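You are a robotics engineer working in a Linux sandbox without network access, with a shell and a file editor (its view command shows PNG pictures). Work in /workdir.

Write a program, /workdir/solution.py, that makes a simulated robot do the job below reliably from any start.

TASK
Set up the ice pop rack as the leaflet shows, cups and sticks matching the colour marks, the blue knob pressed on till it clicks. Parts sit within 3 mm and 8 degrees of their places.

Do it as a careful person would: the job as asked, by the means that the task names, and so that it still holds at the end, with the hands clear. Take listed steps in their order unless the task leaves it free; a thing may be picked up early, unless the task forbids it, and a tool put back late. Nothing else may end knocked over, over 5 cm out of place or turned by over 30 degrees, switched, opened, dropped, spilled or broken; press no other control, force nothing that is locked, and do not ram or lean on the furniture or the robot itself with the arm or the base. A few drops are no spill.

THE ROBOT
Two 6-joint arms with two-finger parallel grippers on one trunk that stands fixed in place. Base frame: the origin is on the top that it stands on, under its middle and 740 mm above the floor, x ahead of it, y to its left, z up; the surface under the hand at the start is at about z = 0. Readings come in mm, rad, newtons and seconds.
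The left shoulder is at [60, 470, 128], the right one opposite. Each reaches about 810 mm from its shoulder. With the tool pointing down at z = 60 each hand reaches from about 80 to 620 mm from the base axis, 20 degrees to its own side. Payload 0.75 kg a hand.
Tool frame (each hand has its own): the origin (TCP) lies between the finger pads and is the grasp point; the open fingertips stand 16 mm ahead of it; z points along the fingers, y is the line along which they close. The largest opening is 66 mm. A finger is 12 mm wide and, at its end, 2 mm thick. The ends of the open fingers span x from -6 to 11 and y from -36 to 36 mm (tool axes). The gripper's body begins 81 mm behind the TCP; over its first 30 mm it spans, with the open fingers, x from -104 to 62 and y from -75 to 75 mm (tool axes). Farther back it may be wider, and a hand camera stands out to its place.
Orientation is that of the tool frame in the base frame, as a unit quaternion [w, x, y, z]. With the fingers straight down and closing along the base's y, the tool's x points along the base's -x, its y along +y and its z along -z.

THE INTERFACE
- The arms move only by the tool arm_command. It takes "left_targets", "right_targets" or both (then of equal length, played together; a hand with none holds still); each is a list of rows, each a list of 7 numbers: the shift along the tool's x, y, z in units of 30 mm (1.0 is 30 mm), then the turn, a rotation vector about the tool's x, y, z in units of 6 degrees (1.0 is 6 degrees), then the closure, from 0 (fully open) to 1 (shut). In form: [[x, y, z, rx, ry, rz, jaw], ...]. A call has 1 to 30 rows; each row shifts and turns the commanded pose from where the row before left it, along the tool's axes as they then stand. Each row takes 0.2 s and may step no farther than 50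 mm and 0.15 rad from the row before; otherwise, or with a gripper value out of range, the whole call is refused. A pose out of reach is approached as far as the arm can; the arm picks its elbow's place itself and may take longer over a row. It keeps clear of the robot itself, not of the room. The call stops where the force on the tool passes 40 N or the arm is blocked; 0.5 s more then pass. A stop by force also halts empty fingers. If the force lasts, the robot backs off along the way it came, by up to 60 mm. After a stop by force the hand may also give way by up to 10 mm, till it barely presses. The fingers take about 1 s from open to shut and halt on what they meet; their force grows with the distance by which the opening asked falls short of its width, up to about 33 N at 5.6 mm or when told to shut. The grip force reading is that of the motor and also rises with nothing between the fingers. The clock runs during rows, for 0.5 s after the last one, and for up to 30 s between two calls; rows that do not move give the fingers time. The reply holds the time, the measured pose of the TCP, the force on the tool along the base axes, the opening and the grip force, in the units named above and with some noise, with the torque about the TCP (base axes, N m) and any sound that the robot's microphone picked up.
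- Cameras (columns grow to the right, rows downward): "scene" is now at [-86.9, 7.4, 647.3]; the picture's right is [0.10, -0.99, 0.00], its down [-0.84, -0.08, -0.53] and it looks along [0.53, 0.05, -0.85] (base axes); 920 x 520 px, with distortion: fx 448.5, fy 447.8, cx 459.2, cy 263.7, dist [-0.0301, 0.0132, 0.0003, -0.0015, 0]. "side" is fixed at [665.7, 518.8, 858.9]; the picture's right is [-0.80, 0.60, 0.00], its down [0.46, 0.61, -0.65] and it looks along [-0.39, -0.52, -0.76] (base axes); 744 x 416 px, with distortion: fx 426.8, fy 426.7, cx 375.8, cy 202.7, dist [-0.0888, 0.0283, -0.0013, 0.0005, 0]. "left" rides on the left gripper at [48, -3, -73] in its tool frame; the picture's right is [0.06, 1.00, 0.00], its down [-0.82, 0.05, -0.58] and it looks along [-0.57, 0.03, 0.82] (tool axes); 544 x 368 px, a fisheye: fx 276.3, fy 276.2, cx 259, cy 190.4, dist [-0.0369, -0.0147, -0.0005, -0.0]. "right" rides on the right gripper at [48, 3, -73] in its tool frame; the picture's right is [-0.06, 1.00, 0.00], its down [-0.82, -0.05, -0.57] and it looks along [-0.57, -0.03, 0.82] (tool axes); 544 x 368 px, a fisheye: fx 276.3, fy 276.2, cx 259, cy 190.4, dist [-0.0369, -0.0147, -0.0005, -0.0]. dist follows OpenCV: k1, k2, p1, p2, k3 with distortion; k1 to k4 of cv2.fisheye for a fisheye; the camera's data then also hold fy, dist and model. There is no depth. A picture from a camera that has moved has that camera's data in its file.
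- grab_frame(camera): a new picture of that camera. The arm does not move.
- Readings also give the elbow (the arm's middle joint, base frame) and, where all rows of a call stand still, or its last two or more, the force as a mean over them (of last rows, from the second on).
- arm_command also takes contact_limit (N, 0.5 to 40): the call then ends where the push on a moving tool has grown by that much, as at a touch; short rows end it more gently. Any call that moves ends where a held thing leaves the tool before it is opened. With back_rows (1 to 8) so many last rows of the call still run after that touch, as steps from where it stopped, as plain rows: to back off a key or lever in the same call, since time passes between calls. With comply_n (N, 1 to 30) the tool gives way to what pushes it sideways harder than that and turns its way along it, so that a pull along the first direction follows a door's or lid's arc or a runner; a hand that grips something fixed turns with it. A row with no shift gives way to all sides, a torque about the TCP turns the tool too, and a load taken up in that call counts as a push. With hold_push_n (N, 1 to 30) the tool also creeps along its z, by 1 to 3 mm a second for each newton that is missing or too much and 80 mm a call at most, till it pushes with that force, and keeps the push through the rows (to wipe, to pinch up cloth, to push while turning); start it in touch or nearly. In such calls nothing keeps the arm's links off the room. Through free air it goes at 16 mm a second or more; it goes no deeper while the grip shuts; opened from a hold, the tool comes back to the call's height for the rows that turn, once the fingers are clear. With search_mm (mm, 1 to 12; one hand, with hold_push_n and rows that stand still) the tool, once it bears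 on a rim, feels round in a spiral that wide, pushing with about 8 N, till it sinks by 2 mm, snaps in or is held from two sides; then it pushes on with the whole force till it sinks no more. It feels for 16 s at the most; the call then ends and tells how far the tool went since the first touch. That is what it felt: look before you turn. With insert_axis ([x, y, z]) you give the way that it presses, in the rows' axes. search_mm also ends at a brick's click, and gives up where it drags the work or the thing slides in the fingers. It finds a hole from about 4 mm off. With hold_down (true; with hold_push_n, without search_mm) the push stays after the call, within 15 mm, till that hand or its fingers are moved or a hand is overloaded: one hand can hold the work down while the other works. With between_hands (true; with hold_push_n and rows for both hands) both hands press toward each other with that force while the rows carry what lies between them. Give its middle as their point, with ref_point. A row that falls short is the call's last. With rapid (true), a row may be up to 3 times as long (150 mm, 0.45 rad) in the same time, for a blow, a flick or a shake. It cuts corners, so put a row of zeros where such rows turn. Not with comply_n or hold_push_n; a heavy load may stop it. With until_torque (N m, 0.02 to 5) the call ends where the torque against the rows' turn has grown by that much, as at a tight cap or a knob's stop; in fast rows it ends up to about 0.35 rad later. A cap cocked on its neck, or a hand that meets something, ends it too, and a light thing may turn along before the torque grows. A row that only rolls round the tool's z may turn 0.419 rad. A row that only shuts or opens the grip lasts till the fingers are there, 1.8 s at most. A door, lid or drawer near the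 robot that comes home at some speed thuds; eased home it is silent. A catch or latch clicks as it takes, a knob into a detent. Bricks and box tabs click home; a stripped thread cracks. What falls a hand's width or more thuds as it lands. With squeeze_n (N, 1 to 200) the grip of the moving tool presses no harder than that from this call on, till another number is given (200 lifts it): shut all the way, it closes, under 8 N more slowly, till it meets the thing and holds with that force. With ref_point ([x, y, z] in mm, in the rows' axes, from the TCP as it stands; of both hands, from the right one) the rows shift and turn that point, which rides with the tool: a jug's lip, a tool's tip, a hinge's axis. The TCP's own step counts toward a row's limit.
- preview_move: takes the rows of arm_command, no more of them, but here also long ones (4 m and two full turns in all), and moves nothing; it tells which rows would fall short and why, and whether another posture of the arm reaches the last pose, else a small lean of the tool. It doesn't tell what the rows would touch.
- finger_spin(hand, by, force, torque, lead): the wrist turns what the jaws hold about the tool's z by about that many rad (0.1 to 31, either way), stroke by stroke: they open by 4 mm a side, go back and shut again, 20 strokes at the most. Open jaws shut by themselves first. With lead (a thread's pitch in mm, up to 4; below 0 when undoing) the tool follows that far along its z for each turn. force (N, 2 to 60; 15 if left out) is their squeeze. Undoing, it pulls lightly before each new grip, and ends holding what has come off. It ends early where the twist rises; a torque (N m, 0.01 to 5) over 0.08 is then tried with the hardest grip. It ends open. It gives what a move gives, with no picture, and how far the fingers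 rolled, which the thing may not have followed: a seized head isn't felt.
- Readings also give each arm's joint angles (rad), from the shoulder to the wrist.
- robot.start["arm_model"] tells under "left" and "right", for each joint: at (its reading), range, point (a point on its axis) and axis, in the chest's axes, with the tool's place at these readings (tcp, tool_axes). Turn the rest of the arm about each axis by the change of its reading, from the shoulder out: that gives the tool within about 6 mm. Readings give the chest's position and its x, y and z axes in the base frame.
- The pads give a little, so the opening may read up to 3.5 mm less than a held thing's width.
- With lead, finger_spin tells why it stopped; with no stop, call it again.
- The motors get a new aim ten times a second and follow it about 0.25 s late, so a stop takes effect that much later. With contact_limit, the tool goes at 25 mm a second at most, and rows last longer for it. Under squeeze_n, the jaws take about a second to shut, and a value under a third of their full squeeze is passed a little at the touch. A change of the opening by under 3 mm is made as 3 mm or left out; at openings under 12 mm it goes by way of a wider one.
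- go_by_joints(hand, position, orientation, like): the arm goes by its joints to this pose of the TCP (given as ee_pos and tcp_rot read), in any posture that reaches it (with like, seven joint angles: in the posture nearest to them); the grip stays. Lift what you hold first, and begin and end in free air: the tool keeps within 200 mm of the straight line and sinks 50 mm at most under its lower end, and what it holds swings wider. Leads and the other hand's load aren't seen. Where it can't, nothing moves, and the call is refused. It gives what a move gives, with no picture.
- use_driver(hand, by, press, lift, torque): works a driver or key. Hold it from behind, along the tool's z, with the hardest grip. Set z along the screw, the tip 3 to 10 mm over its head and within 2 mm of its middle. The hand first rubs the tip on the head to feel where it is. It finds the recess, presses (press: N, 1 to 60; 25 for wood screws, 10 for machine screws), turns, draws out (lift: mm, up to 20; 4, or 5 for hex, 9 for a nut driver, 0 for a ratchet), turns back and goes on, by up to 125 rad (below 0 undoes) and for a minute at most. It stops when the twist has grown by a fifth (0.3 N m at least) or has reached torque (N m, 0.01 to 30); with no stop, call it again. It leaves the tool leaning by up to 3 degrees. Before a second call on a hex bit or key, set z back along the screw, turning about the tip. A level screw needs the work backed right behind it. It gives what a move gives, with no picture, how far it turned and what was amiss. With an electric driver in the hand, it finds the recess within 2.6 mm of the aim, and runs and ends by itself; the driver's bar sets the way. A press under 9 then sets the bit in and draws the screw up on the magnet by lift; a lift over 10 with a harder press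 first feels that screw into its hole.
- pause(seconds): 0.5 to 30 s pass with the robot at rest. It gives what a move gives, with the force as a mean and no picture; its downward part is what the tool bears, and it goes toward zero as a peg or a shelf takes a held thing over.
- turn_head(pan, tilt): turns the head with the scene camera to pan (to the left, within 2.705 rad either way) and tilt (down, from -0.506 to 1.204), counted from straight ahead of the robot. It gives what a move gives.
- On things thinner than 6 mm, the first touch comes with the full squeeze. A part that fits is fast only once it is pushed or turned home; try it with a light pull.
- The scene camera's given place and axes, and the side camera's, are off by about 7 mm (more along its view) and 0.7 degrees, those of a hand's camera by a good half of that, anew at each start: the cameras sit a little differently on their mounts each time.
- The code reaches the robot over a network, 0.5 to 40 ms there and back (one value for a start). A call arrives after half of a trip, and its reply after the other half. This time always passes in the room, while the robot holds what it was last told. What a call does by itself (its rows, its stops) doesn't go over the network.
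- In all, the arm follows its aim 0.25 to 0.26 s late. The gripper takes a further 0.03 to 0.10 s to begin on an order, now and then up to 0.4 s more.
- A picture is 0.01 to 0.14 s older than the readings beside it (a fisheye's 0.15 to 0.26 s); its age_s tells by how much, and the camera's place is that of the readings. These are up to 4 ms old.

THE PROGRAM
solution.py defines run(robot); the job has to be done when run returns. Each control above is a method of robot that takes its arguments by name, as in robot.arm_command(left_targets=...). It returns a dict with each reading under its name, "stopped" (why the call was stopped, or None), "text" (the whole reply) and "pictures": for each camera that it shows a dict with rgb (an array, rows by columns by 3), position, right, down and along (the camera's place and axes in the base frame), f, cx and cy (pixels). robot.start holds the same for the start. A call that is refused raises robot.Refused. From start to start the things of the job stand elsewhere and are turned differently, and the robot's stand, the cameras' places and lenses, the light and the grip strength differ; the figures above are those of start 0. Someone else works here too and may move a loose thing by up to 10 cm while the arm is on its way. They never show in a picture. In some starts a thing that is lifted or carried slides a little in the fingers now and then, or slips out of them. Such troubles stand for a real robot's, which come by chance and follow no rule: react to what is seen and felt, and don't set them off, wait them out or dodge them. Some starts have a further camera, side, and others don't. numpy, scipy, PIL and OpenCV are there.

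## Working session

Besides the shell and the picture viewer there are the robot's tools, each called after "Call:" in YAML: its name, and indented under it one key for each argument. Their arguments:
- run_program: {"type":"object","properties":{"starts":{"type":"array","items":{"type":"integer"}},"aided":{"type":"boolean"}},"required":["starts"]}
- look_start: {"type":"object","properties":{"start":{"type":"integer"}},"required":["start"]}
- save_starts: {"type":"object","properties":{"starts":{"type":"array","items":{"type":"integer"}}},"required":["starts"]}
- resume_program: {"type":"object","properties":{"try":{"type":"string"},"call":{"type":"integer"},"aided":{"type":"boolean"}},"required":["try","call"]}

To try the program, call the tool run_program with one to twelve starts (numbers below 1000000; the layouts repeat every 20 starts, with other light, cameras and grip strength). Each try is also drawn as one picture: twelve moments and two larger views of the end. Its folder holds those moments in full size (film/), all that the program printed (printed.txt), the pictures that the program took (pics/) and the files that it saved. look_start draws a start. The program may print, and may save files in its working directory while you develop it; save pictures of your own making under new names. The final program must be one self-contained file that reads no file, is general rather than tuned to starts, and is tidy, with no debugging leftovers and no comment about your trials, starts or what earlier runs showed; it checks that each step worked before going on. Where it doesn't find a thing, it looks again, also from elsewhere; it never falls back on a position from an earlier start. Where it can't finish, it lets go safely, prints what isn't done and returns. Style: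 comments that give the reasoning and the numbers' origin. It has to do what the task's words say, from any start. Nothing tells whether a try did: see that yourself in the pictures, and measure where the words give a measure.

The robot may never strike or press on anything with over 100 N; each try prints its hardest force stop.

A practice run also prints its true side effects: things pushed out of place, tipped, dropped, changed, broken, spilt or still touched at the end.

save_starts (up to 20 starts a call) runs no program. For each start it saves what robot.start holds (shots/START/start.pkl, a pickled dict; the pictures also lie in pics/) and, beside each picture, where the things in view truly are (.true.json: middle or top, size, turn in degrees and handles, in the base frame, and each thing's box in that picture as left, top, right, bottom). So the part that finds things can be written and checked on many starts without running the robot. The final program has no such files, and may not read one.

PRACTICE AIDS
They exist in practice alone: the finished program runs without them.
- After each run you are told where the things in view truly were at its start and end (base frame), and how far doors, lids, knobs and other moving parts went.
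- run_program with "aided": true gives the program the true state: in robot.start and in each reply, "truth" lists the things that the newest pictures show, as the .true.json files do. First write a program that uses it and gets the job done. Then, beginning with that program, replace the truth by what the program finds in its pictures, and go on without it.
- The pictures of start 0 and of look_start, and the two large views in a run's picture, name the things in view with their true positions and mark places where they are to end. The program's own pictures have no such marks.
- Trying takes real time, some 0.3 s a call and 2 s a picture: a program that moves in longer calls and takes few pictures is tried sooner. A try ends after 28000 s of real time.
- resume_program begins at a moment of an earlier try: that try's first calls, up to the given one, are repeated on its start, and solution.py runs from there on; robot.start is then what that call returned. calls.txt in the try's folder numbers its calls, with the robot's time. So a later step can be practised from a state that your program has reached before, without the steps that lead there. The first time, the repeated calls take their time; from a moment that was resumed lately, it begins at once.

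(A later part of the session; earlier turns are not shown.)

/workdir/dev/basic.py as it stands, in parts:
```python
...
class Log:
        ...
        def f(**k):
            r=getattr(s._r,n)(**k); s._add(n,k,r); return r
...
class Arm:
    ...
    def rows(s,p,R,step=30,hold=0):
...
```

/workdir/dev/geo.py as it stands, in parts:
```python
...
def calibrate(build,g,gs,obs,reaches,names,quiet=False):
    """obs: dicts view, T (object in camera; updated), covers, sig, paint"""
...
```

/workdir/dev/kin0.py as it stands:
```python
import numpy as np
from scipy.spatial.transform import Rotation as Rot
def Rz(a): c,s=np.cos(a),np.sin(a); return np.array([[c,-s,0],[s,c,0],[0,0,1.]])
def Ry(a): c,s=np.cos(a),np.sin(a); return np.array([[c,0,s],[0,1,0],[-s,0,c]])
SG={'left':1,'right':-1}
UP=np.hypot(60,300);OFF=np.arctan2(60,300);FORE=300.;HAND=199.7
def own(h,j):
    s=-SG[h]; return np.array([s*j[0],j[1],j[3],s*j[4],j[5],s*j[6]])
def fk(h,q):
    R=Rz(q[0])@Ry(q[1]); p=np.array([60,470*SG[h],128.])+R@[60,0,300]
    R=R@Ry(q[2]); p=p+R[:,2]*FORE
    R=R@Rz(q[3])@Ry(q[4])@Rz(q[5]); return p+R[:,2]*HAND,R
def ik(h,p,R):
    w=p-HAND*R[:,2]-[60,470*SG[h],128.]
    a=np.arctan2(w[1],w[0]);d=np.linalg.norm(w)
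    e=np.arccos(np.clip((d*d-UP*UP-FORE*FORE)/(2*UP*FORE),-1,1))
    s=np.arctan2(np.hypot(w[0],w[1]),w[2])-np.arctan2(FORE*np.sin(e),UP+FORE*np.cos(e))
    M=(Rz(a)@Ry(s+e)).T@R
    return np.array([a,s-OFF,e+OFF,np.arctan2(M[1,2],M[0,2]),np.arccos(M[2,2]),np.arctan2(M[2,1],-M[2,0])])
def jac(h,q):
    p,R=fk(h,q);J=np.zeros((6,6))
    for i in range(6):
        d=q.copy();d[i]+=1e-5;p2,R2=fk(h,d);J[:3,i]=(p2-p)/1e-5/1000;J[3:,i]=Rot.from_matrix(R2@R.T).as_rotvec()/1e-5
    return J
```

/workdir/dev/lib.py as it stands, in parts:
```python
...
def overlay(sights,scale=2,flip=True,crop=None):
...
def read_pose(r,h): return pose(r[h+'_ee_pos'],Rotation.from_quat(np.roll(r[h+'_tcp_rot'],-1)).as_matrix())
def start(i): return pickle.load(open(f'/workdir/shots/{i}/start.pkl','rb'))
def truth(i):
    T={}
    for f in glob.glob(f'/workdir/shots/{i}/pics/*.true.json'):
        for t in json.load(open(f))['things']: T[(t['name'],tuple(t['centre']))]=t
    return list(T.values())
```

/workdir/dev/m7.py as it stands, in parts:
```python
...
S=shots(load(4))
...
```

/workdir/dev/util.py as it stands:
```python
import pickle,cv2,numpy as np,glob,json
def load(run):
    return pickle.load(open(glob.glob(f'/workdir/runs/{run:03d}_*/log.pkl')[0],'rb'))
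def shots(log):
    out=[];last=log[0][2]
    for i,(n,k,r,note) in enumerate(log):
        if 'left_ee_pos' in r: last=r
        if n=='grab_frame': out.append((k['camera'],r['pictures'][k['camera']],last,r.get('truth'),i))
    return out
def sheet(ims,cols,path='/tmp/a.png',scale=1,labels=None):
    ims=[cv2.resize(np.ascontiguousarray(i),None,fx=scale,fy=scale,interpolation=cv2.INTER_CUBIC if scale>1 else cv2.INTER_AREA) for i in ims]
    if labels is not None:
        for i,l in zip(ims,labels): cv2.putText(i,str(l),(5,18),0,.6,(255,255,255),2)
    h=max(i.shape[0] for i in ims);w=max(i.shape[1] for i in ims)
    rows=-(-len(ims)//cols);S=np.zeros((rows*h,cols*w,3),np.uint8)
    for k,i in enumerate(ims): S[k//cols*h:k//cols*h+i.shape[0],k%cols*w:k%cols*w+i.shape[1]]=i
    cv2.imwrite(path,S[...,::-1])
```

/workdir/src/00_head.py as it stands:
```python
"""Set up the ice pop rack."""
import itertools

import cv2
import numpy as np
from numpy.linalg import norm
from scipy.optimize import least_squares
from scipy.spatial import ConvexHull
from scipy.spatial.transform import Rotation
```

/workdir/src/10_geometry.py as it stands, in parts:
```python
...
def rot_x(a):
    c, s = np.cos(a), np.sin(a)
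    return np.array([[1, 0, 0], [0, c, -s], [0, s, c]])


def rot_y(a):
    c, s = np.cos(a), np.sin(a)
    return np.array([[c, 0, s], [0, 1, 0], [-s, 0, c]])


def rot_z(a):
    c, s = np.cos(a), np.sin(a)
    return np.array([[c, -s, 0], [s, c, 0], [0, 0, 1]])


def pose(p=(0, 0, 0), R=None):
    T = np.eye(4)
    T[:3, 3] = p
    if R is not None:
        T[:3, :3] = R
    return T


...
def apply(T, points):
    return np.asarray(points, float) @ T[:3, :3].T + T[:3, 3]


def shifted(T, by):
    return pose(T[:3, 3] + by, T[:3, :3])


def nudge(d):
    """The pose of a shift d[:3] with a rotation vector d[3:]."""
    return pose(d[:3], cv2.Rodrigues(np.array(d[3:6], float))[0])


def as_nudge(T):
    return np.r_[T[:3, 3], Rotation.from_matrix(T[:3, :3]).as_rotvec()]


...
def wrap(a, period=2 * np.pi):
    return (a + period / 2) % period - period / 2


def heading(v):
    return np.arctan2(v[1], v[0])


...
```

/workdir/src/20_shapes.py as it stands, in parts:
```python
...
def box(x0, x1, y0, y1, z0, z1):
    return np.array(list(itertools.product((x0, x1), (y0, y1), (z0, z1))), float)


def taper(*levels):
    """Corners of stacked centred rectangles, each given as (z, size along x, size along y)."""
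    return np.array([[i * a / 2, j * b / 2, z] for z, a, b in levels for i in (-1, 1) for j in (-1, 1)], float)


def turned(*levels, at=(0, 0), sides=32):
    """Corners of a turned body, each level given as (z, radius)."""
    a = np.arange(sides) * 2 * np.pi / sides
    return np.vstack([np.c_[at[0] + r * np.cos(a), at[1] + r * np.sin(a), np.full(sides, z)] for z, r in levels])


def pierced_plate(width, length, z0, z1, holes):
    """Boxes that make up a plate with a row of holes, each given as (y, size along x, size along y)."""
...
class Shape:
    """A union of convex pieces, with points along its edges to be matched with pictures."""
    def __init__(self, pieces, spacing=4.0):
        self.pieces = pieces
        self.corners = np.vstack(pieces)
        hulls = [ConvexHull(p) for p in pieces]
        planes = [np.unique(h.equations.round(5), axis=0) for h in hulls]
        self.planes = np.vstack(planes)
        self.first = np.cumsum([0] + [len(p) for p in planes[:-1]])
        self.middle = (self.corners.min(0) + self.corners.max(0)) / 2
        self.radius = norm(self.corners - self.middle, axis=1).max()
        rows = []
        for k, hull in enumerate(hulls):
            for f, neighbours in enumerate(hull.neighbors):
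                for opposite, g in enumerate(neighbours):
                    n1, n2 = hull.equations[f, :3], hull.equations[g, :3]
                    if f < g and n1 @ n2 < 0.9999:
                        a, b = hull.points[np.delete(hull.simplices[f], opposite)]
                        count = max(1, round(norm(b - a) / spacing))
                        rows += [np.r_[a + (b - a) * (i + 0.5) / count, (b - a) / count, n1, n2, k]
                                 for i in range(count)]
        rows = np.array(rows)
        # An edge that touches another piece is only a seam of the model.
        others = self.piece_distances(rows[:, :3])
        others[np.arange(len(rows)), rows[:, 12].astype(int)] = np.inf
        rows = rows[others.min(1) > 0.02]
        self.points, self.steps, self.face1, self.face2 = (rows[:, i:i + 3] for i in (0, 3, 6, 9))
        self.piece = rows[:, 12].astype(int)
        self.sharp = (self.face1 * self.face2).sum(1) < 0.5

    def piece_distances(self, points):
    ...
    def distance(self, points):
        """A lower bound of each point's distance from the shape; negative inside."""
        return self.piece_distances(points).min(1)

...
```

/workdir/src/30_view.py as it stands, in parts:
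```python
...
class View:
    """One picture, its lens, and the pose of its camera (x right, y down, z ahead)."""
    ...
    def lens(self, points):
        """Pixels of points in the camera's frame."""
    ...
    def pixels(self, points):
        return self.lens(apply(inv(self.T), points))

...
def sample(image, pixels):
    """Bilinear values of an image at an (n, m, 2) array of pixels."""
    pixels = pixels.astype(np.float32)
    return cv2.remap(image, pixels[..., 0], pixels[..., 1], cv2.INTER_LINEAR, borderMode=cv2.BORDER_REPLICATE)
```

View /tmp/a.png

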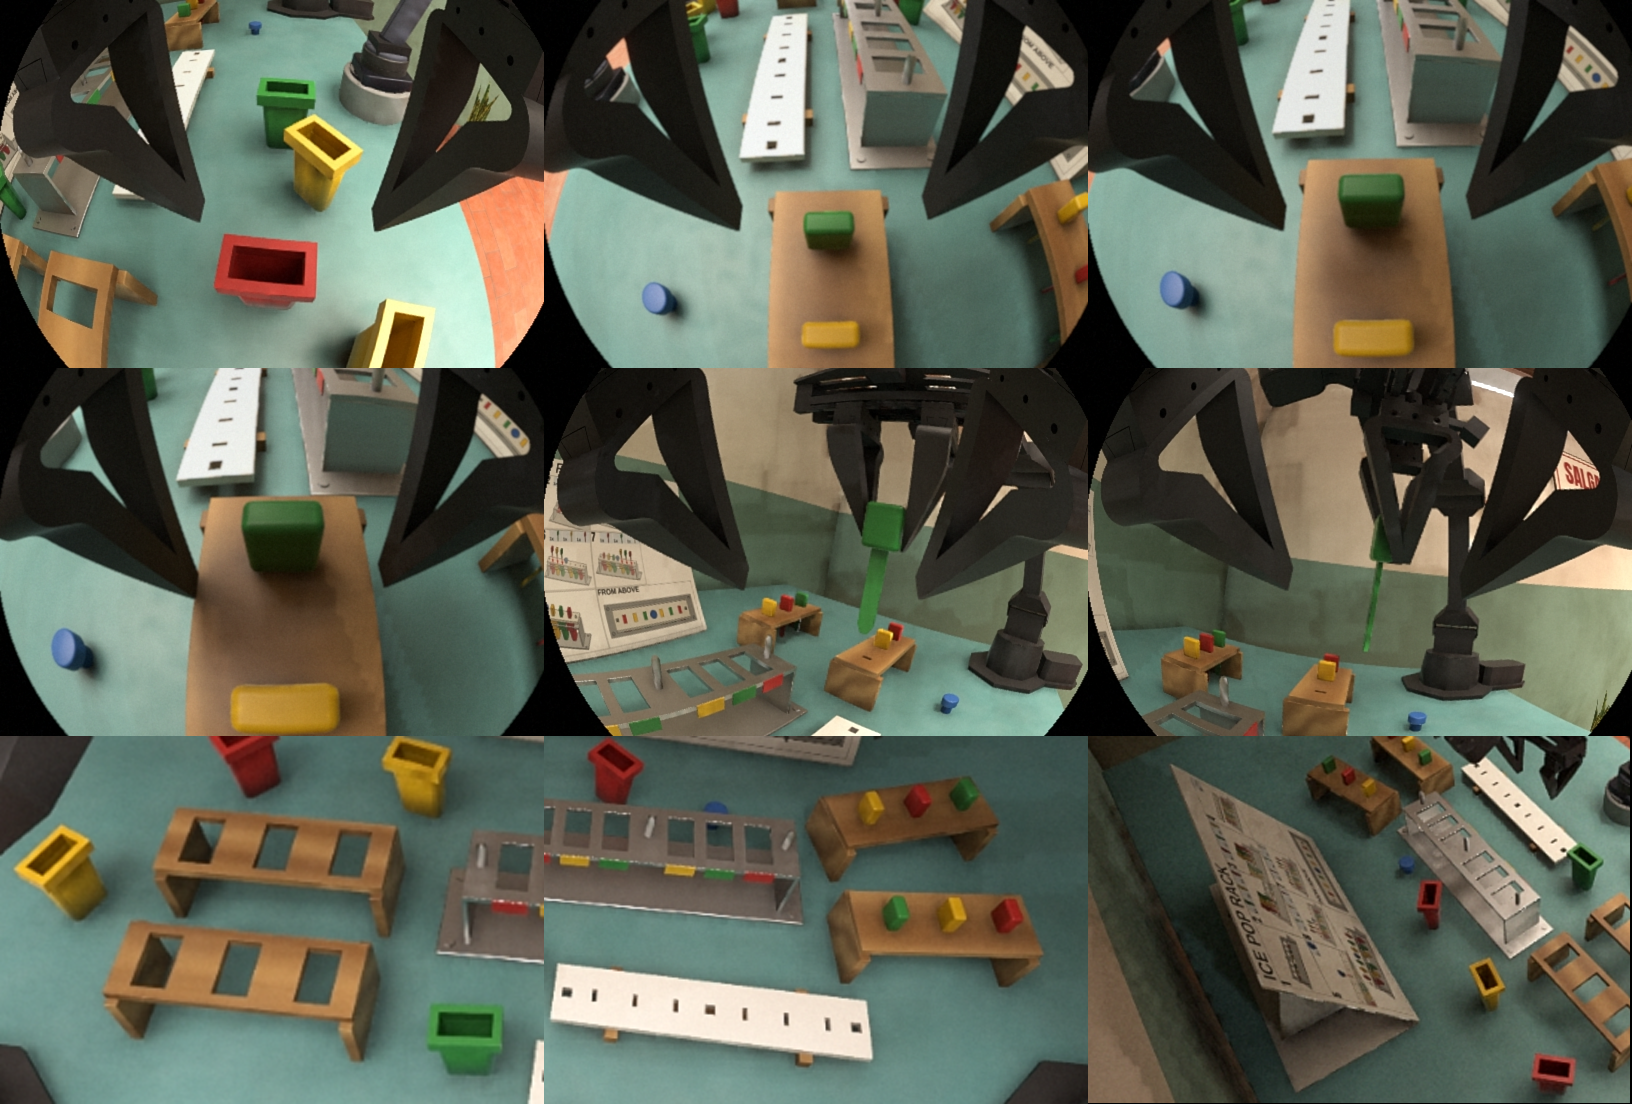

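```bash
cd /workdir/dev; cat > m11.py <<'E'
from geo import *
# rests: frame origin top centre, y along the length
def cuprest(g):
    W,t,wt,p,sx,sy,L,WW=g
    return Shape(pierced_plate(W,L,-t,0,[(y*p,sx,sy) for y in (-1,0,1)])+[box(-WW/2,WW/2,s*L/2,s*(L/2-wt),-66,-t) for s in (-1,1)],3)
def stickrest(g):
    W,t,wt,L,WW=g
    return Shape(pierced_plate(W,L,-t,0,[(y*52,12.3,4.4) for y in (-1,0,1)])+[box(-WW/2,WW/2,s*L/2,s*(L/2-wt),-62,-t) for s in (-1,1)],3)
for name,build,g,names,H in (('cup rest',cuprest,[64,6,10,58,48,28,188,76],'W t wt p sx sy L WW',66),('stick rest',stickrest,[58,6,10,168,76],'W t wt L WW',62)):
    obs=[]
    for i in range(0,20):
        s=start(i)
        for c in ('scene','side'):
            if c not in s['pictures']: continue
            v=View(s['pictures'][c])
            for t in truth(i):
                if t['name']==name and len(obs)<24:
                    T=inv(v.T)@pose([*t['centre'][:2],H],rot_z((t['yaw']+90)*DEG))
                    sh=build(g);x,_,sc=fit(lambda d:[(v,sh,nudge(d)@T,[],None)],np.zeros(6),[7,7,7,.01,.01,.01],(10,6,3))
                    if sc[0]>.5: obs.append(dict(view=v,T=nudge(x)@T,covers=[]))
    gs=np.full(len(g),3.);gs[-2]=.05
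    g=calibrate(build,g,gs,obs,[4,3,3,3],names.split())
    o=obs[0];c=o['view'].lens(o['T'][:3,3]);sheet([overlay([(o['view'],build(g),o['T'],[],None)],4,crop=(c[0]-90,c[1]-40,c[0]+90,c[1]+70)) for o in obs[:1]],1,f'/tmp/{name[0]}.png')
E
python m11.py; cat > /tmp/t.py <<'E'
import sys; sys.path.insert(0,'/workdir/dev')
from lib import *
a=[cv2.imread(f'/tmp/{n}.png')[...,::-1] for n in 'cs']
v=start(13)['pictures']['scene']['rgb'];w=shots(load(3))[0][1]['rgb']
sheet(a+[cv2.resize(v[0:220,330:690],None,fx=2,fy=2),cv2.resize(w[0:220,300:660],None,fx=2,fy=2)],2)
E
python /tmp/t.py
```

```text
W=64.50(0.20) t=6.66(0.17) wt=9.61(0.17) p=62.17(0.11) sx=46.82(0.22) sy=27.16(0.15) L=188.00(0.05) WW=74.79(0.28)
[0.89 0.85 0.68 0.88 0.69 0.85 0.82 0.84 0.87 0.84 0.8  0.8  0.84 0.87 0.89 0.87 0.79 0.81 0.86 0.85 0.81 0.81 0.87 0.63]
W=64.61(0.23) t=4.97(0.22) wt=9.62(0.18) L=168.00(0.05) WW=75.18(0.30)
[0.7  0.72 0.69 0.82 0.63 0.74 0.68 0.65 0.81 0.71 0.75 0.68 0.74 0.71 0.67 0.7  0.82 0.81 0.71 0.63 0.76 0.74 0.71 0.75]
```

View /tmp/a.png

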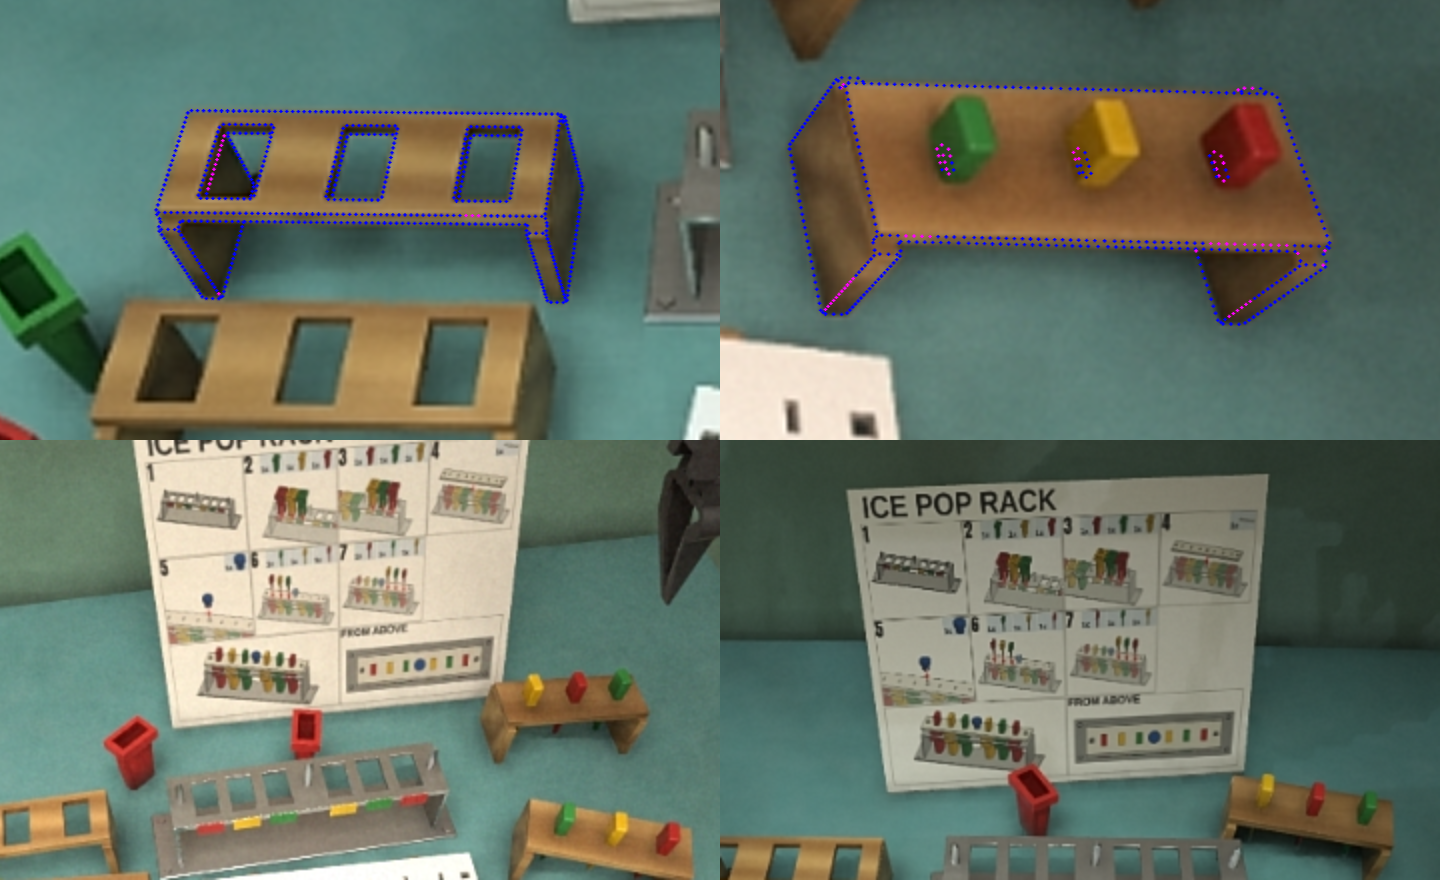

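```bash
cd /workdir/dev; cat > m12.py <<'E'
from geo import *
v=View(shots(load(3))[0][1])
px=np.array([(384.5,175.5),(562.5,164),(364,24.5),(574,17.5)])-.25
def corners(x):
    X,Y,a,W,H,l=x
    return apply(pose([X,Y,0],rot_z(a)@rot_y(l)),[(0,W/2,0),(0,-W/2,0),(0,W/2,H),(0,-W/2,H)])
s=least_squares(lambda x:(v.pixels(corners(x))-px).ravel(),[560,-50,0,330,300,.4]);print(s.x,s.fun,np.degrees(s.x[[2,5]]))
def board(g): return Shape([box(0,.5,-g[0]/2,g[0]/2,0,g[1])],6)
g=s.x[3:5];obs=[]
for i in range(20):
    st=start(i);v=View(st['pictures']['scene']);best=None;sh=board(g)
    t=cv2.GaussianBlur(v.tone,(0,0),1.5)
    for X in range(500,660,20):
      for Y in range(-170,100,20):
        T=lambda d:inv(v.T)@pose([X+d[0],Y+d[1],d[4]],rot_z(d[2])@rot_y(s.x[5]+d[3]))
        P=v.pixels(apply(v.T@T(np.zeros(5)),[(0,y,z) for y in np.linspace(-g[0]/2+10,g[0]/2-10,20) for z in np.linspace(10,g[1]-10,20)]))
        c=sample(t,P[None])[0];sc=((c[:,0]>.95*c[:,1]*.97)&(c[:,2]>.7*c[:,1])).mean()
        if best is None or sc>best[0]: best=(sc,X,Y)
    _,X,Y=best;res=[]
    for a in (-.15,0,.15):
      for dx in (-20,0,20):
        x,_,sc=fit(lambda d:[(v,sh,T(d),[],None)],[dx,0,a,0,0],[30,30,.15,.03,3],(16,10,6,3),np.zeros(5));res.append((sc[0],x))
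    sc,x=max(res,key=lambda r:r[0]);print(i,round(sc,2),np.array([X+x[0],Y+x[1],x[2]/DEG,(s.x[5]+x[3])/DEG,x[4]]))
E
python m12.py
```

```text
[564.58 -29.83   0.09 421.34 299.71   0.54] [-0.16 -0.47 -0.03  0.5   0.15  0.69  0.02 -0.72] [ 5.21 30.78]
0 0.64 [519.95 -92.03  -5.    30.59  -0.15]
1 0.76 [559.7  -28.06   5.12  30.7    2.54]
2 0.48 [640.24 -77.32  -8.08  35.64  -9.12]
3 0.75 [537.79  49.82   4.17  30.22  12.43]
4 0.68 [506.65 -14.77  -7.47  29.31   8.56]
5 0.7 [568.33 -87.58  -6.58  33.26 -12.03]
6 0.79 [600.8   49.19 -11.32  22.02  -4.15]
7 0.69 [ 508.31 -122.6     3.48   27.99    5.66]
8 0.68 [556.61 -51.33   6.82  30.32   7.2 ]
9 0.62 [ 532.51 -143.22   -6.45   30.5    10.9 ]
10 0.79 [475.34  11.05   0.15  30.61   7.92]
11 0.61 [ 539.87 -119.69   -1.8    26.1    -8.89]
12 0.67 [588.07  24.72  -5.69  30.38   6.46]
13 0.45 [ 557.45 -186.39   -2.17   30.73   -1.92]
14 0.69 [520.93  62.02   6.79  30.89   6.89]
15 0.54 [606.4   82.41  11.    29.05   2.41]
16 0.77 [586.03  71.99  10.3   29.37  13.27]
17 0.77 [503.81  63.92   9.25  31.43  -2.55]
18 0.68 [633.28  50.78   0.08  37.89 -11.19]
19 0.61 [567.57 -46.11  -0.99  30.55   1.52]
```

```bash
cd /workdir/dev
grep -n "def \|Shape\|taper\|turned" m7.py | head -20; cat > /tmp/t.py <<'E'
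import sys; sys.path.insert(0,'/workdir/dev')
from lib import *
import kin0
L=load(5);d=L[7][2];print({k:v for k,v in d.items() if k.startswith('right')});S=shots(load(3));print({k:v for k,v in S[3][1].items() if k!='rgb'})
R=[]
for run in (3,4,5):
    last={}
    for n,k,d,note in load(run):
        if 'left_ee_pos' not in d: continue
        for h in ('left','right'):
            q=kin0.own(h,d[h+'_joint angles'])
            if n=='arm_command' and h+'_targets' in k and note and note[0]==h and not d['stopped'] and h in last:
                c=kin0.ik(h,note[1],note[2]);R.append((run,h,q,q-last[h],c-q))
            last[h]=q
def loads(q):
    fore=np.sin(q[1]+q[2]);p,Rm=kin0.fk('left',np.r_[0,q[1:]]);w=p-199.7*Rm[:,2];tipx=(w+100*Rm[:,2])[0]-60;el=306*np.sin(q[1]+.197)
    return np.array([0,tipx/500,(tipx-el)/300,0,Rm[0,2],0])
for j in range(6):
  print('joint',j)
  for key in sorted({(r[0],r[1]) for r in R}):
    D=[r for r in R if (r[0],r[1])==key and abs(r[3][j])>.012 and abs(r[4]).max()<.06]
    if len(D)<12: continue
    s=np.array([np.sign(r[3][j]) for r in D]);l=np.array([loads(r[2])[j] for r in D]);y=np.array([r[4][j] for r in D])*1000
    A=np.c_[s*0+1,s,l,s*l];f=least_squares(lambda c:np.r_[A@c-y,c*.05],np.zeros(4),loss='soft_l1');print('  ',key,len(D),f.x,'load',l.min().round(2),l.max().round(2),'res',(1.5*np.median(abs(A@f.x-y))).round(1))
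E
python /tmp/t.py
```

```text
4:def paint(v,c):
8:def cup(g):
10:    return Shape(pierced_plate(A,B,-ft,0,[(0,ia,ib)])+[taper((-ft,a1,b1),(-z2,a2,b2),(-Hh,a3,b3))],2)
11:def stick(g):
13:    return Shape([taper((0,A-2*bv,B-2*bv),(-bv,A,B),(-hh+bv,A,B),(-hh,A-2*bv,B-2*bv)),taper((-hh,bw,bt),(-Hh+tl,bw,bt),(-Hh,tw,bt))],1.5)
14:def knob(g):
16:    return Shape([turned((0,R),(-ch,R)),turned((-ch,sr),(-Hh,sr))],1.5)
17:def make(idx,sh,holder,i0,c,zt):
34:def show(obs,sh,idx):
{'right_ee_pos': [326.0, -126.2, 178.1], 'right_tcp_rot': [-0.076, 0.706, -0.698, -0.09], 'right_contact_force': [5.9, 4.7, 2.7], 'right_torque': [-0.18, 0.06, -0.01], 'right_width': 66.0, 'right_finger_force': 0.0, 'right_joint angles': [0.833, 0.154, 0.0, 1.56, 0.182, 1.271, -0.791], 'right_elbow': [131.0, -391.9, 415.1], "right joints allow a turn about the tool's z of": [3.84, -2.269]}
{'position': array([ 347.5, -131.7,  210.3]), 'right': array([-1.  ,  0.06,  0.01]), 'down': array([0.04, 0.57, 0.82]), 'along': array([ 0.04,  0.82, -0.57]), 'f': 276.3, 'cx': 259.0, 'cy': 190.4, 'fy': 276.2, 'dist': array([-0.04, -0.01, -0.  , -0.  ]), 'model': 'fisheye', 'age_s': 0.22}
joint 0
   (3, 'left') 14 [0.29 2.54 0.   0.  ] load 0.0 0.0 res 1.1
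   (3, 'right') 18 [1.02 1.62 0.   0.  ] load 0.0 0.0 res 2.2
   (4, 'right') 16 [2.17 2.87 0.   0.  ] load 0.0 0.0 res 4.3
joint 1
   (3, 'left') 15 [ 19.87  16.69 -29.41   1.67] load 0.47 1.14 res 2.6
   (3, 'right') 18 [  4.18   3.68 -15.74  17.23] load 0.47 1.02 res 1.4
   (4, 'left') 18 [ 12.36   9.86 -19.78   7.14] load 0.46 0.95 res 2.3
   (4, 'right') 29 [ 44.74  11.46 -85.92   3.49] load 0.47 0.96 res 6.3
joint 2
   (3, 'left') 17 [ 1.74 10.55 -0.21 -4.84] load 0.94 1.15 res 5.2
   (3, 'right') 22 [ 7.77 -1.98 -5.4   7.65] load 0.86 1.12 res 1.8
   (4, 'left') 18 [ -2.86  33.     0.58 -20.78] load 0.86 1.18 res 3.5
   (4, 'right') 30 [ 25.42   9.72 -30.65  -0.78] load 0.74 1.18 res 6.4
joint 3
joint 4
   (3, 'left') 16 [-2.54  0.94  0.45 12.54] load -0.03 0.47 res 4.5
   (3, 'right') 22 [-2.03  0.83 -2.1   8.19] load -0.03 0.44 res 3.9
   (4, 'left') 20 [-0.34  6.2   9.79  0.44] load -0.03 0.76 res 4.2
   (4, 'right') 31 [ 1.79  5.02  7.14 -1.64] load -0.07 0.79 res 6.7
joint 5
   (3, 'left') 17 [-1.61  3.1   0.    0.  ] load 0.0 0.0 res 4.1
   (3, 'right') 21 [1.45 3.35 0.   0.  ] load 0.0 0.0 res 3.4
   (4, 'left') 14 [4.45 4.16 0.   0.  ] load 0.0 0.0 res 2.8
   (4, 'right') 18 [1.   1.19 0.   0.  ] load 0.0 0.0 res 8.2
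```

```bash
cd /workdir; cat > src/25_parts.py <<'E'
# ---------------------------------------------------------------- the things of the job
# All sizes were measured in close pictures. A thing's frame lies in the middle of its top, with z up,
# x across the rack (away from the robot) and y along it.

SLOTS = (108, 70, 32, -32, -70, -108)   # y of the rack's and the guide's slots, from the robot's left
DECK = 74.0                             # height of the rack's deck


class Kind:
    """A kind of thing. `shape` has the edges that pictures show, `hull` is the plainer body used for outlines
    and clearances. `lies` lists the ways it can come to rest as (turn from upright, how unlikely that is);
    `spins` is the number of turns about z that leave it the same."""

    def __init__(self, name, pieces, hull=None, lies=((np.eye(3), 0),), spins=2, spacing=3.0):
        self.name, self.lies, self.spins = name, lies, spins
        self.shape = Shape(pieces, spacing)
        self.hull = Shape(hull or pieces, 2 * spacing)

    def alike(self, T):
        """All the poses in which the thing looks as it does in T."""
        return [T @ pose(R=rot_z(2 * np.pi * i / self.spins)) for i in range(self.spins)]

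    def nearest(self, T, other):
        """T spun about its own z so as to match the other pose best."""
        turn = heading(T[:3, :3].T @ other[:3, 0])
        return T @ pose(R=rot_z(turn if self.spins > 2 else turn - wrap(turn, 2 * np.pi / self.spins)))

    def resting(self, R, xy, level=0.0):
        """The pose turned by R with the middle over xy and the lowest point on that level."""
        T = pose(R=R)
        return shifted(T, np.r_[xy - apply(T, self.hull.middle)[:2], level - apply(T, self.hull.corners)[:, 2].min()])


def rack_pieces(sides):
    return (pierced_plate(68.2, 291.6, -4.2, 0, [(y, 45.9, 26) for y in SLOTS])
            + [box(-44.2, 44.2, -169.1, 169.1, -DECK, 3 - DECK)]
            + [box(-33.4, 33.4, s * 142, s * 145.8, 3 - DECK, -4.2) for s in (-1, 1)]
            + [turned((0, 4), (top - 5, 4), (top, 2.2), at=(0, y), sides=sides)
               for y, top in ((0, 32), (134, 27.6), (-134, 27.6))]
            + [box(-34.7, -34.1, y - 14, y + 14, -14.2, 0) for y in SLOTS])


def rest_pieces(length, height, holes):
    return (pierced_plate(64.5, length, -6, 0, holes)
            + [box(-37.5, 37.5, s * length / 2, s * (length / 2 - 10), -height, -6) for s in (-1, 1)])


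def knob_pieces(sides):
    return [turned((0, 13), (-11.4, 13), sides=sides), turned((-11.4, 8.4), (-26, 8.4), sides=sides)]


CUP_BODY = taper((-12, 43, 23.5), (-74, 37, 17))
STICK_BLADE = taper((-28, 10.8, 3.3), (-78, 10.8, 3.3), (-84, 4.7, 3.3))
# A lying cup rests on its flange and foot at 83 degrees, a lying knob on its cap and stem at 72.
CUP = Kind("cup", pierced_plate(52, 32, -12, 0, [(0, 39.5, 19)]) + [CUP_BODY],
           [box(-26, 26, -16, 16, -12, 0), CUP_BODY],
           [(np.eye(3), 0), (rot_x(83 * DEG), 1), (rot_y(83 * DEG), 1), (rot_x(np.pi), 2),
            (rot_x(25 * DEG), 2), (rot_y(25 * DEG), 2)], spacing=2.0)
STICK = Kind("stick", [taper((0, 21, 9), (-1.5, 24, 12), (-26.5, 24, 12), (-28, 21, 9)), STICK_BLADE],
             [box(-12, 12, -6, 6, -28, 0), STICK_BLADE],
             [(rot_x(90 * DEG), 1), (rot_y(90 * DEG), 1.5), (rot_x(60 * DEG), 2.5), (rot_x(115 * DEG), 2.5)],
             spacing=1.5)
KNOB = Kind("knob", knob_pieces(32), knob_pieces(12), [(np.eye(3), 0), (rot_x(72 * DEG), 1), (rot_x(np.pi), 1)],
            spins=16, spacing=1.5)
GUIDE = Kind("guide", pierced_plate(56, 292, -8, 0, [(y, 12.3, 4.4) for y in SLOTS] + [(y, 9, 9) for y in (-134, 0, 134)]),
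             [box(-28, 28, -146, 146, -8, 0)])
RACK = Kind("rack", rack_pieces(32), rack_pieces(8), spins=1)
MARK = Kind("mark", [box(-35, -34.1, -14, 14, -14.2, 0)])
CUP_REST = Kind("cup rest", rest_pieces(188, 66, [(y, 47, 27) for y in (-62, 0, 62)]))
STICK_REST = Kind("stick rest", rest_pieces(168, 62, []))
BATTENS = Kind("battens", [box(-36, 36, -95, 95, -14, 0)])
# The leaflet is an A3 board that leans back by 30 degrees on a prop; its frame lies in the middle of its foot.
BOARD = [(x + d, y, z) for x, z in ((0, 0), (148, 257)) for y in (-210, 210) for d in (0, 0.5)]
LEAFLET = Kind("leaflet", [np.array(BOARD)], [np.array(BOARD + [(200, -210, 0), (200, 210, 0)])], spins=1, spacing=8.0)

# The places that take a part upright: {holder: [(part, y, height of the part's top over the holder's)]}.
SOCKETS = {RACK: [(CUP, y, 12) for y in SLOTS] + [(GUIDE, 0, 20)],
           GUIDE: [(STICK, y, 28) for y in SLOTS] + [(KNOB, 0, 26)],
           CUP_REST: [(CUP, y, 12) for y in (-62, 0, 62)],
           STICK_REST: [(STICK, y, 28) for y in (-52, 0, 52)]}


E
cat > src/27_body.py <<'E'
# ---------------------------------------------------------------- the robot's body
# An arm is worked with six angles: waist, shoulder, elbow, forearm roll, wrist pitch and wrist roll.
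# Its lengths and limits are those of robot.start["arm_model"]; the outer sizes were measured in pictures.

SIDES = {"left": 1, "right": -1}
UPPER_ARM, FOREARM, HAND = np.array([60.0, 0.0, 300.0]), 300.0, 199.7
LOWEST = np.array([-2.9, -1.7, 0.3, -2.6, 0.25, -3.0])   # a little inside the stops, and off the straight
HIGHEST = np.array([2.9, 1.17, 2.95, 2.6, 2.15, 3.0])    # elbow and wrist, where the arm loses a direction
WIDEST = 66.0
PAD = np.array([3.9, 0.0, 15.4])                         # the middle of the fingertips in the tool's frame


def shoulder(hand):
    return np.array([60.0, 470.0 * SIDES[hand], 128.0])


def joints_read(hand, reading):
    j, s = reading[hand + "_joint angles"], -SIDES[hand]
    return np.array([s * j[0], j[1], j[3], s * j[4], j[5], s * j[6]])


def links(hand, q):
    """Poses of the waist, the upper arm, the forearm and the tool."""
    waist = pose(shoulder(hand), rot_z(q[0]))
    upper = waist @ pose(R=rot_y(q[1]))
    fore = upper @ pose(UPPER_ARM, rot_y(q[2]) @ rot_z(q[3]))
    return waist, upper, fore, fore @ pose((0, 0, FOREARM), rot_y(q[4]) @ rot_z(q[5])) @ pose((0, 0, HAND))


def tool_at(hand, q):
    return links(hand, q)[3]


def joints_for(hand, T):
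    """The elbow-up angles that put the tool at T; out of reach, the elbow comes out straight."""
    wrist = T[:3, 3] - HAND * T[:3, 2] - shoulder(hand)
    length, bend = norm(UPPER_ARM), np.arctan2(UPPER_ARM[0], UPPER_ARM[2])
    elbow = np.arccos(np.clip((wrist @ wrist - length ** 2 - FOREARM ** 2) / (2 * length * FOREARM), -1, 1))
    lean = np.arctan2(norm(wrist[:2]), wrist[2]) - np.arctan2(FOREARM * np.sin(elbow), length + FOREARM * np.cos(elbow))
    M = (rot_z(heading(wrist)) @ rot_y(lean + elbow)).T @ T[:3, :3]
    return np.array([heading(wrist), lean - bend, elbow + bend,
                     np.arctan2(M[1, 2], M[0, 2]), np.arccos(np.clip(M[2, 2], -1, 1)), np.arctan2(M[2, 1], -M[2, 0])])


def leeway(q):
    """The angle left to the nearest joint limit."""
    return min((q - LOWEST).min(), (HIGHEST - q).min())


def finger(side, opening=0.0, pad=0.0):
    """A finger in the tool's frame. The fingers toe in: their tips meet first."""
    levels = ((15.4 + pad, (-1.1 - pad, 8.9 + pad), (-pad, 1.4 + pad)),
              (-40.0, (-21.2 - pad, 19.5 + pad), (5.5 - pad, 26.7 + pad)))
    return np.array([(x, side * (y + opening / 2), z) for z, xs, ys in levels for x in xs for y in ys])


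def finger_root(side, opening):
    levels = ((-38, (-22, 21), (4.5, 28)), (-50, (-27, 33), (5, 33)), (-72, (-30, 35), (7, 40)))
    return np.array([(x, side * (y + opening / 2), z) for z, xs, ys in levels for x in xs for y in ys])


@functools.cache
def fingers(opening, pad=0.0):
    return Shape([finger(s, opening, pad) for s in (-1, 1)] + [finger_root(s, opening) for s in (-1, 1)], 5)


def finger_blade(side):
    """A shut finger with only those edges that the real one has."""
    shape = Shape([finger(side)], 3)
    shape.keep(shape.points[:, 2] > -38)
    return shape


FINGER_BLADES = {s: finger_blade(s) for s in (-1, 1)}
# The rail, the motor and wrist, the unused camera on its bracket, and the hand camera; each 4 mm too big.
PALM = Shape([box(-36, 29, -79, 79, -115, -72), box(-42, 42, -44, 44, -235, -111),
              box(-108, -30, -26, 26, -135, -74), box(25, 66, -12, 12, -100, -62)], 12)
WAIST_BODY = Shape([box(-45, 45, -62, 62, -50, 40)], 20)
UPPER_BODY = Shape([box(-28, 28, -45, 45, 0, 270), box(-28, 90, -45, 45, 255, 335)], 20)
FOREARM_BODY = Shape([box(-30, 30, -45, 45, -25, 325)], 20)
# The arms' feet with their supply boxes, and the head's pole, which leans back.
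STAND = Shape([p for y in (-470, 470) for p in (turned((0, 112), (22, 112), at=(60, y), sides=8),
                                               turned((22, 78), (85, 66), at=(60, y), sides=8),
                                               box(-170, -20, y - 60, y + 60, 0, 65))]
              + [turned((0, 54), (25, 54), (70, 40), sides=12),
                 np.vstack([box(-28, 28, -26, 26, 50, 51), box(-150, -100, -26, 26, 560, 561)])], 12)


def camera_mount(hand):
    """The hand camera's nominal pose in the tool's frame, as the task gives it."""
    s = SIDES[hand]
    return pose([47.8, -2.85 * s, -73.3], Rotation.from_euler("xyz", [-35.05, 0, 90 - 3.45 * s], degrees=True).as_matrix())


def arm_bodies(hand, q, opening):
    """The arm as (shape, pose) pairs, from the fingers inward."""
    waist, upper, fore, tool = links(hand, q)
    return [(fingers(round(opening)), tool), (PALM, tool), (FOREARM_BODY, fore), (UPPER_BODY, upper), (WAIST_BODY, waist)]


E
python - <<'E'
import re
p='/workdir/src/20_shapes.py';s=open(p).read()
s=s.replace('''        rows = rows[others.min(1) > 0.02]
        self.points, self.steps, self.face1, self.face2 = (rows[:, i:i + 3] for i in (0, 3, 6, 9))
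        self.piece = rows[:, 12].astype(int)
        self.sharp = (self.face1 * self.face2).sum(1) < 0.5
''','''        self.rows = rows
        self.keep(others.min(1) > 0.02)
        self.probes = np.vstack([self.corners, self.points])

    def keep(self, chosen):
        self.rows = self.rows[chosen]
        self.points, self.steps, self.face1, self.face2 = (self.rows[:, i:i + 3] for i in (0, 3, 6, 9))
        self.sharp = (self.face1 * self.face2).sum(1) < 0.5
''')
s=s.rstrip('\n')+'''


def clearance(bodies, others, enough=30.0):
    """The least distance between two lists of (shape, pose), up to `enough`; negative where they overlap.
    Convex pieces can only meet where an edge of one meets the other, so points along the edges tell."""
    least = enough
    for (a, A), (b, B) in itertools.product(bodies, others):
        if norm(apply(A, a.middle) - apply(B, b.middle)) < a.radius + b.radius + least:
            for one, two, T in ((a, b, inv(B) @ A), (b, a, inv(A) @ B)):
                points = apply(T, one.probes)
                points = points[(np.abs(points - two.middle) < two.half + max(least, 0)).all(1)]
                if len(points):
                    least = min(least, two.distance(points).min())
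    return least


'''
s=s.replace('''        self.radius = norm(self.corners - self.middle, axis=1).max()
''','''        self.half = self.corners.max(0) - self.middle
        self.radius = norm(self.corners - self.middle, axis=1).max()
''')
open(p,'w').write(s)
p='/workdir/src/00_head.py';s=open(p).read();s=s.replace('import itertools','import functools\nimport itertools');open(p,'w').write(s)
E
cat > /tmp/t.py <<'E'
import sys,time; sys.path.insert(0,'/workdir/dev');t=time.time()
from lib import *
print(time.time()-t)
ims=[]
for i,c in ((0,'scene'),(5,'scene'),(0,'side'),(13,'scene')):
    s=start(i);v=View(s['pictures'][c]);im=v.rgb.copy()
    for sh,T in [(STAND,np.eye(4))]+[b for h in SIDES for b in arm_bodies(h,joints_read(h,s),66)]:
        for p in sh.pieces:
            P=apply(inv(v.T)@T,p);P[:,2]=np.maximum(P[:,2],20)
            cv2.polylines(im,[cv2.convexHull(v.lens(P).astype(np.int32))],True,(255,255,0),1)
    ims.append(im)
    for h in SIDES: print(gap(tool_at(h,joints_read(h,s)),read_pose(s,h)),abs(joints_for(h,read_pose(s,h))-joints_read(h,s)).max())
sheet(ims,2)
E
python /tmp/t.py
```

```text
1.515857458114624
(np.float64(0.5323830836595775), np.float64(0.0011176185581346304)) 0.004373443853169512
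(np.float64(0.9934227753556091), np.float64(0.004811691037402385)) 0.0035869838223829276
(np.float64(0.7675937414609705), np.float64(0.0031804279672554402)) 0.00217423037957154
(np.float64(0.7308141758228187), np.float64(0.0031365366960015542)) 0.0033717301502796393
(np.float64(0.5323830836595775), np.float64(0.0011176185581346304)) 0.004373443853169512
(np.float64(0.9934227753556091), np.float64(0.004811691037402385)) 0.0035869838223829276
(np.float64(0.3783485705239), np.float64(0.0011625589130133097)) 0.0015812196362192665
(np.float64(0.5949620841651151), np.float64(0.0019464064576722548)) 0.0023762818164596577
```

View /tmp/a.png

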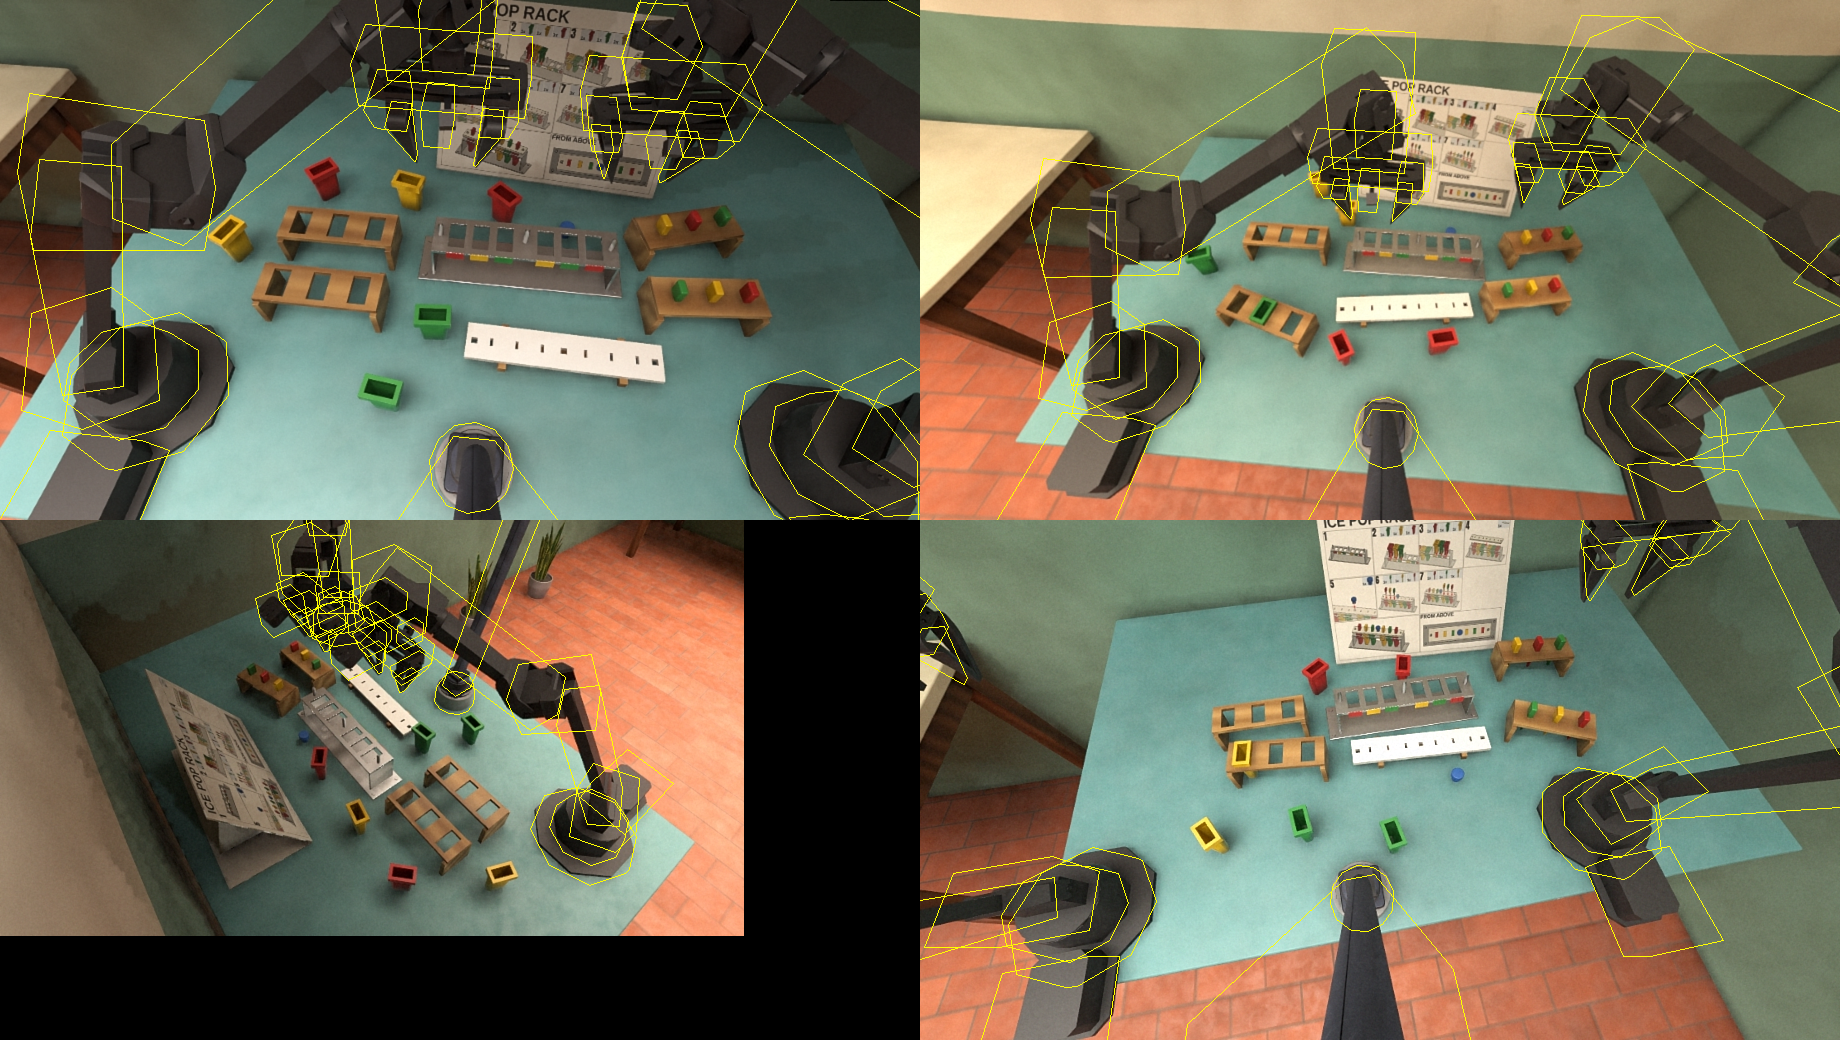

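```bash
cd /workdir; sed -i 's/np.vstack(\[box(-28, 28, -26, 26, 50, 51), box(-150, -100, -26, 26, 560, 561)\])/np.vstack([box(-28, 28, -24, 24, 50, 51), box(-135, -100, -18, 18, 500, 501)])/' src/27_body.py; cat > /tmp/t.py <<'E'
import sys,time; sys.path.insert(0,'/workdir/dev')
from lib import *
for run in (3,4,5):
  L=[d for n,k,d,_ in load(run) if 'left_ee_pos' in d]
  for h in SIDES:
    A=np.array([joints_for(h,read_pose(d,h)) for d in L]);B=np.array([joints_read(h,d) for d in L])
    still=np.abs(np.diff(A,axis=0)).max(1)<.004
    print(run,h,'diff mean',(A-B).mean(0)*1e3,'sd',(A-B).std(0)*1e3,still.sum(),'still pose',np.diff(A,axis=0)[still].std(0)*700,'joints',np.diff(B,axis=0)[still].std(0)*700)
  E=[];
  for h,p,r,_,_ in shots(load(run)):
    if h in SIDES: E.append(as_nudge(inv(read_pose(r,h)@camera_mount(h))@View(p).T)*[1,1,1,1e3,1e3,1e3])
  if E: print(np.mean(E,0),np.std(E,0),list(p['right']))
E
python /tmp/t.py 2>&1 | grep -v Warn
```

```text
3 left diff mean [-0.58 -1.79  1.74 -0.32 -1.12 -1.82] sd [1.02 0.81 0.95 0.9  1.03 1.2 ] 70 still pose [0.5  0.38 0.47 0.33 0.34 0.56] joints [0.5  0.55 0.44 0.08 0.26 0.5 ]
3 right diff mean [-0.16 -1.51  1.82  0.31 -0.55  0.34] sd [0.8  0.99 1.13 1.2  1.32 1.21] 34 still pose [0.58 0.66 0.95 0.75 0.85 0.78] joints [0.5  0.66 0.95 0.26 0.63 0.57]
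[ 0.04  0.04 -0.08 -0.01 -0.57  0.34] [0.44 0.67 0.54 1.59 1.27 0.87] [np.float64(0.6688), np.float64(0.7434), np.float64(-0.01)]
4 left diff mean [ 0.07 -1.73  2.08 -0.46 -1.07 -0.52] sd [0.89 0.87 1.08 1.07 1.19 1.33] 42 still pose [0.55 0.55 0.69 0.65 0.74 0.84] joints [0.36 0.58 0.86 0.46 0.57 0.21]
4 right diff mean [ 0.12 -1.73  2.19  0.42 -1.19  0.84] sd [0.8  0.97 1.24 1.37 1.15 1.52] 35 still pose [0.63 0.76 1.14 0.81 0.88 0.95] joints [0.29 0.96 0.97 0.29 0.6  0.26]
[ 0.35  0.19  0.24 -0.91  0.35 -0.37] [0.3  0.31 0.5  0.79 0.94 1.  ] [np.float64(-0.9979), np.float64(0.0633), np.float64(0.005)]
5 left diff mean [ 0.11 -2.16  2.68  0.93 -1.43 -0.93] sd [0.32 1.01 1.14 1.09 1.29 0.68] 204 still pose [0.09 0.15 0.24 0.15 0.23 0.16] joints [0.07 0.14 0.18 0.15 0.2  0.  ]
5 right diff mean [-0.38 -1.68  2.02  0.63 -1.12  0.4 ] sd [0.72 0.69 1.   1.03 1.24 1.27] 129 still pose [0.62 0.38 0.74 0.86 0.86 0.91] joints [0.61 0.32 0.53 0.64 0.66 0.51]
```

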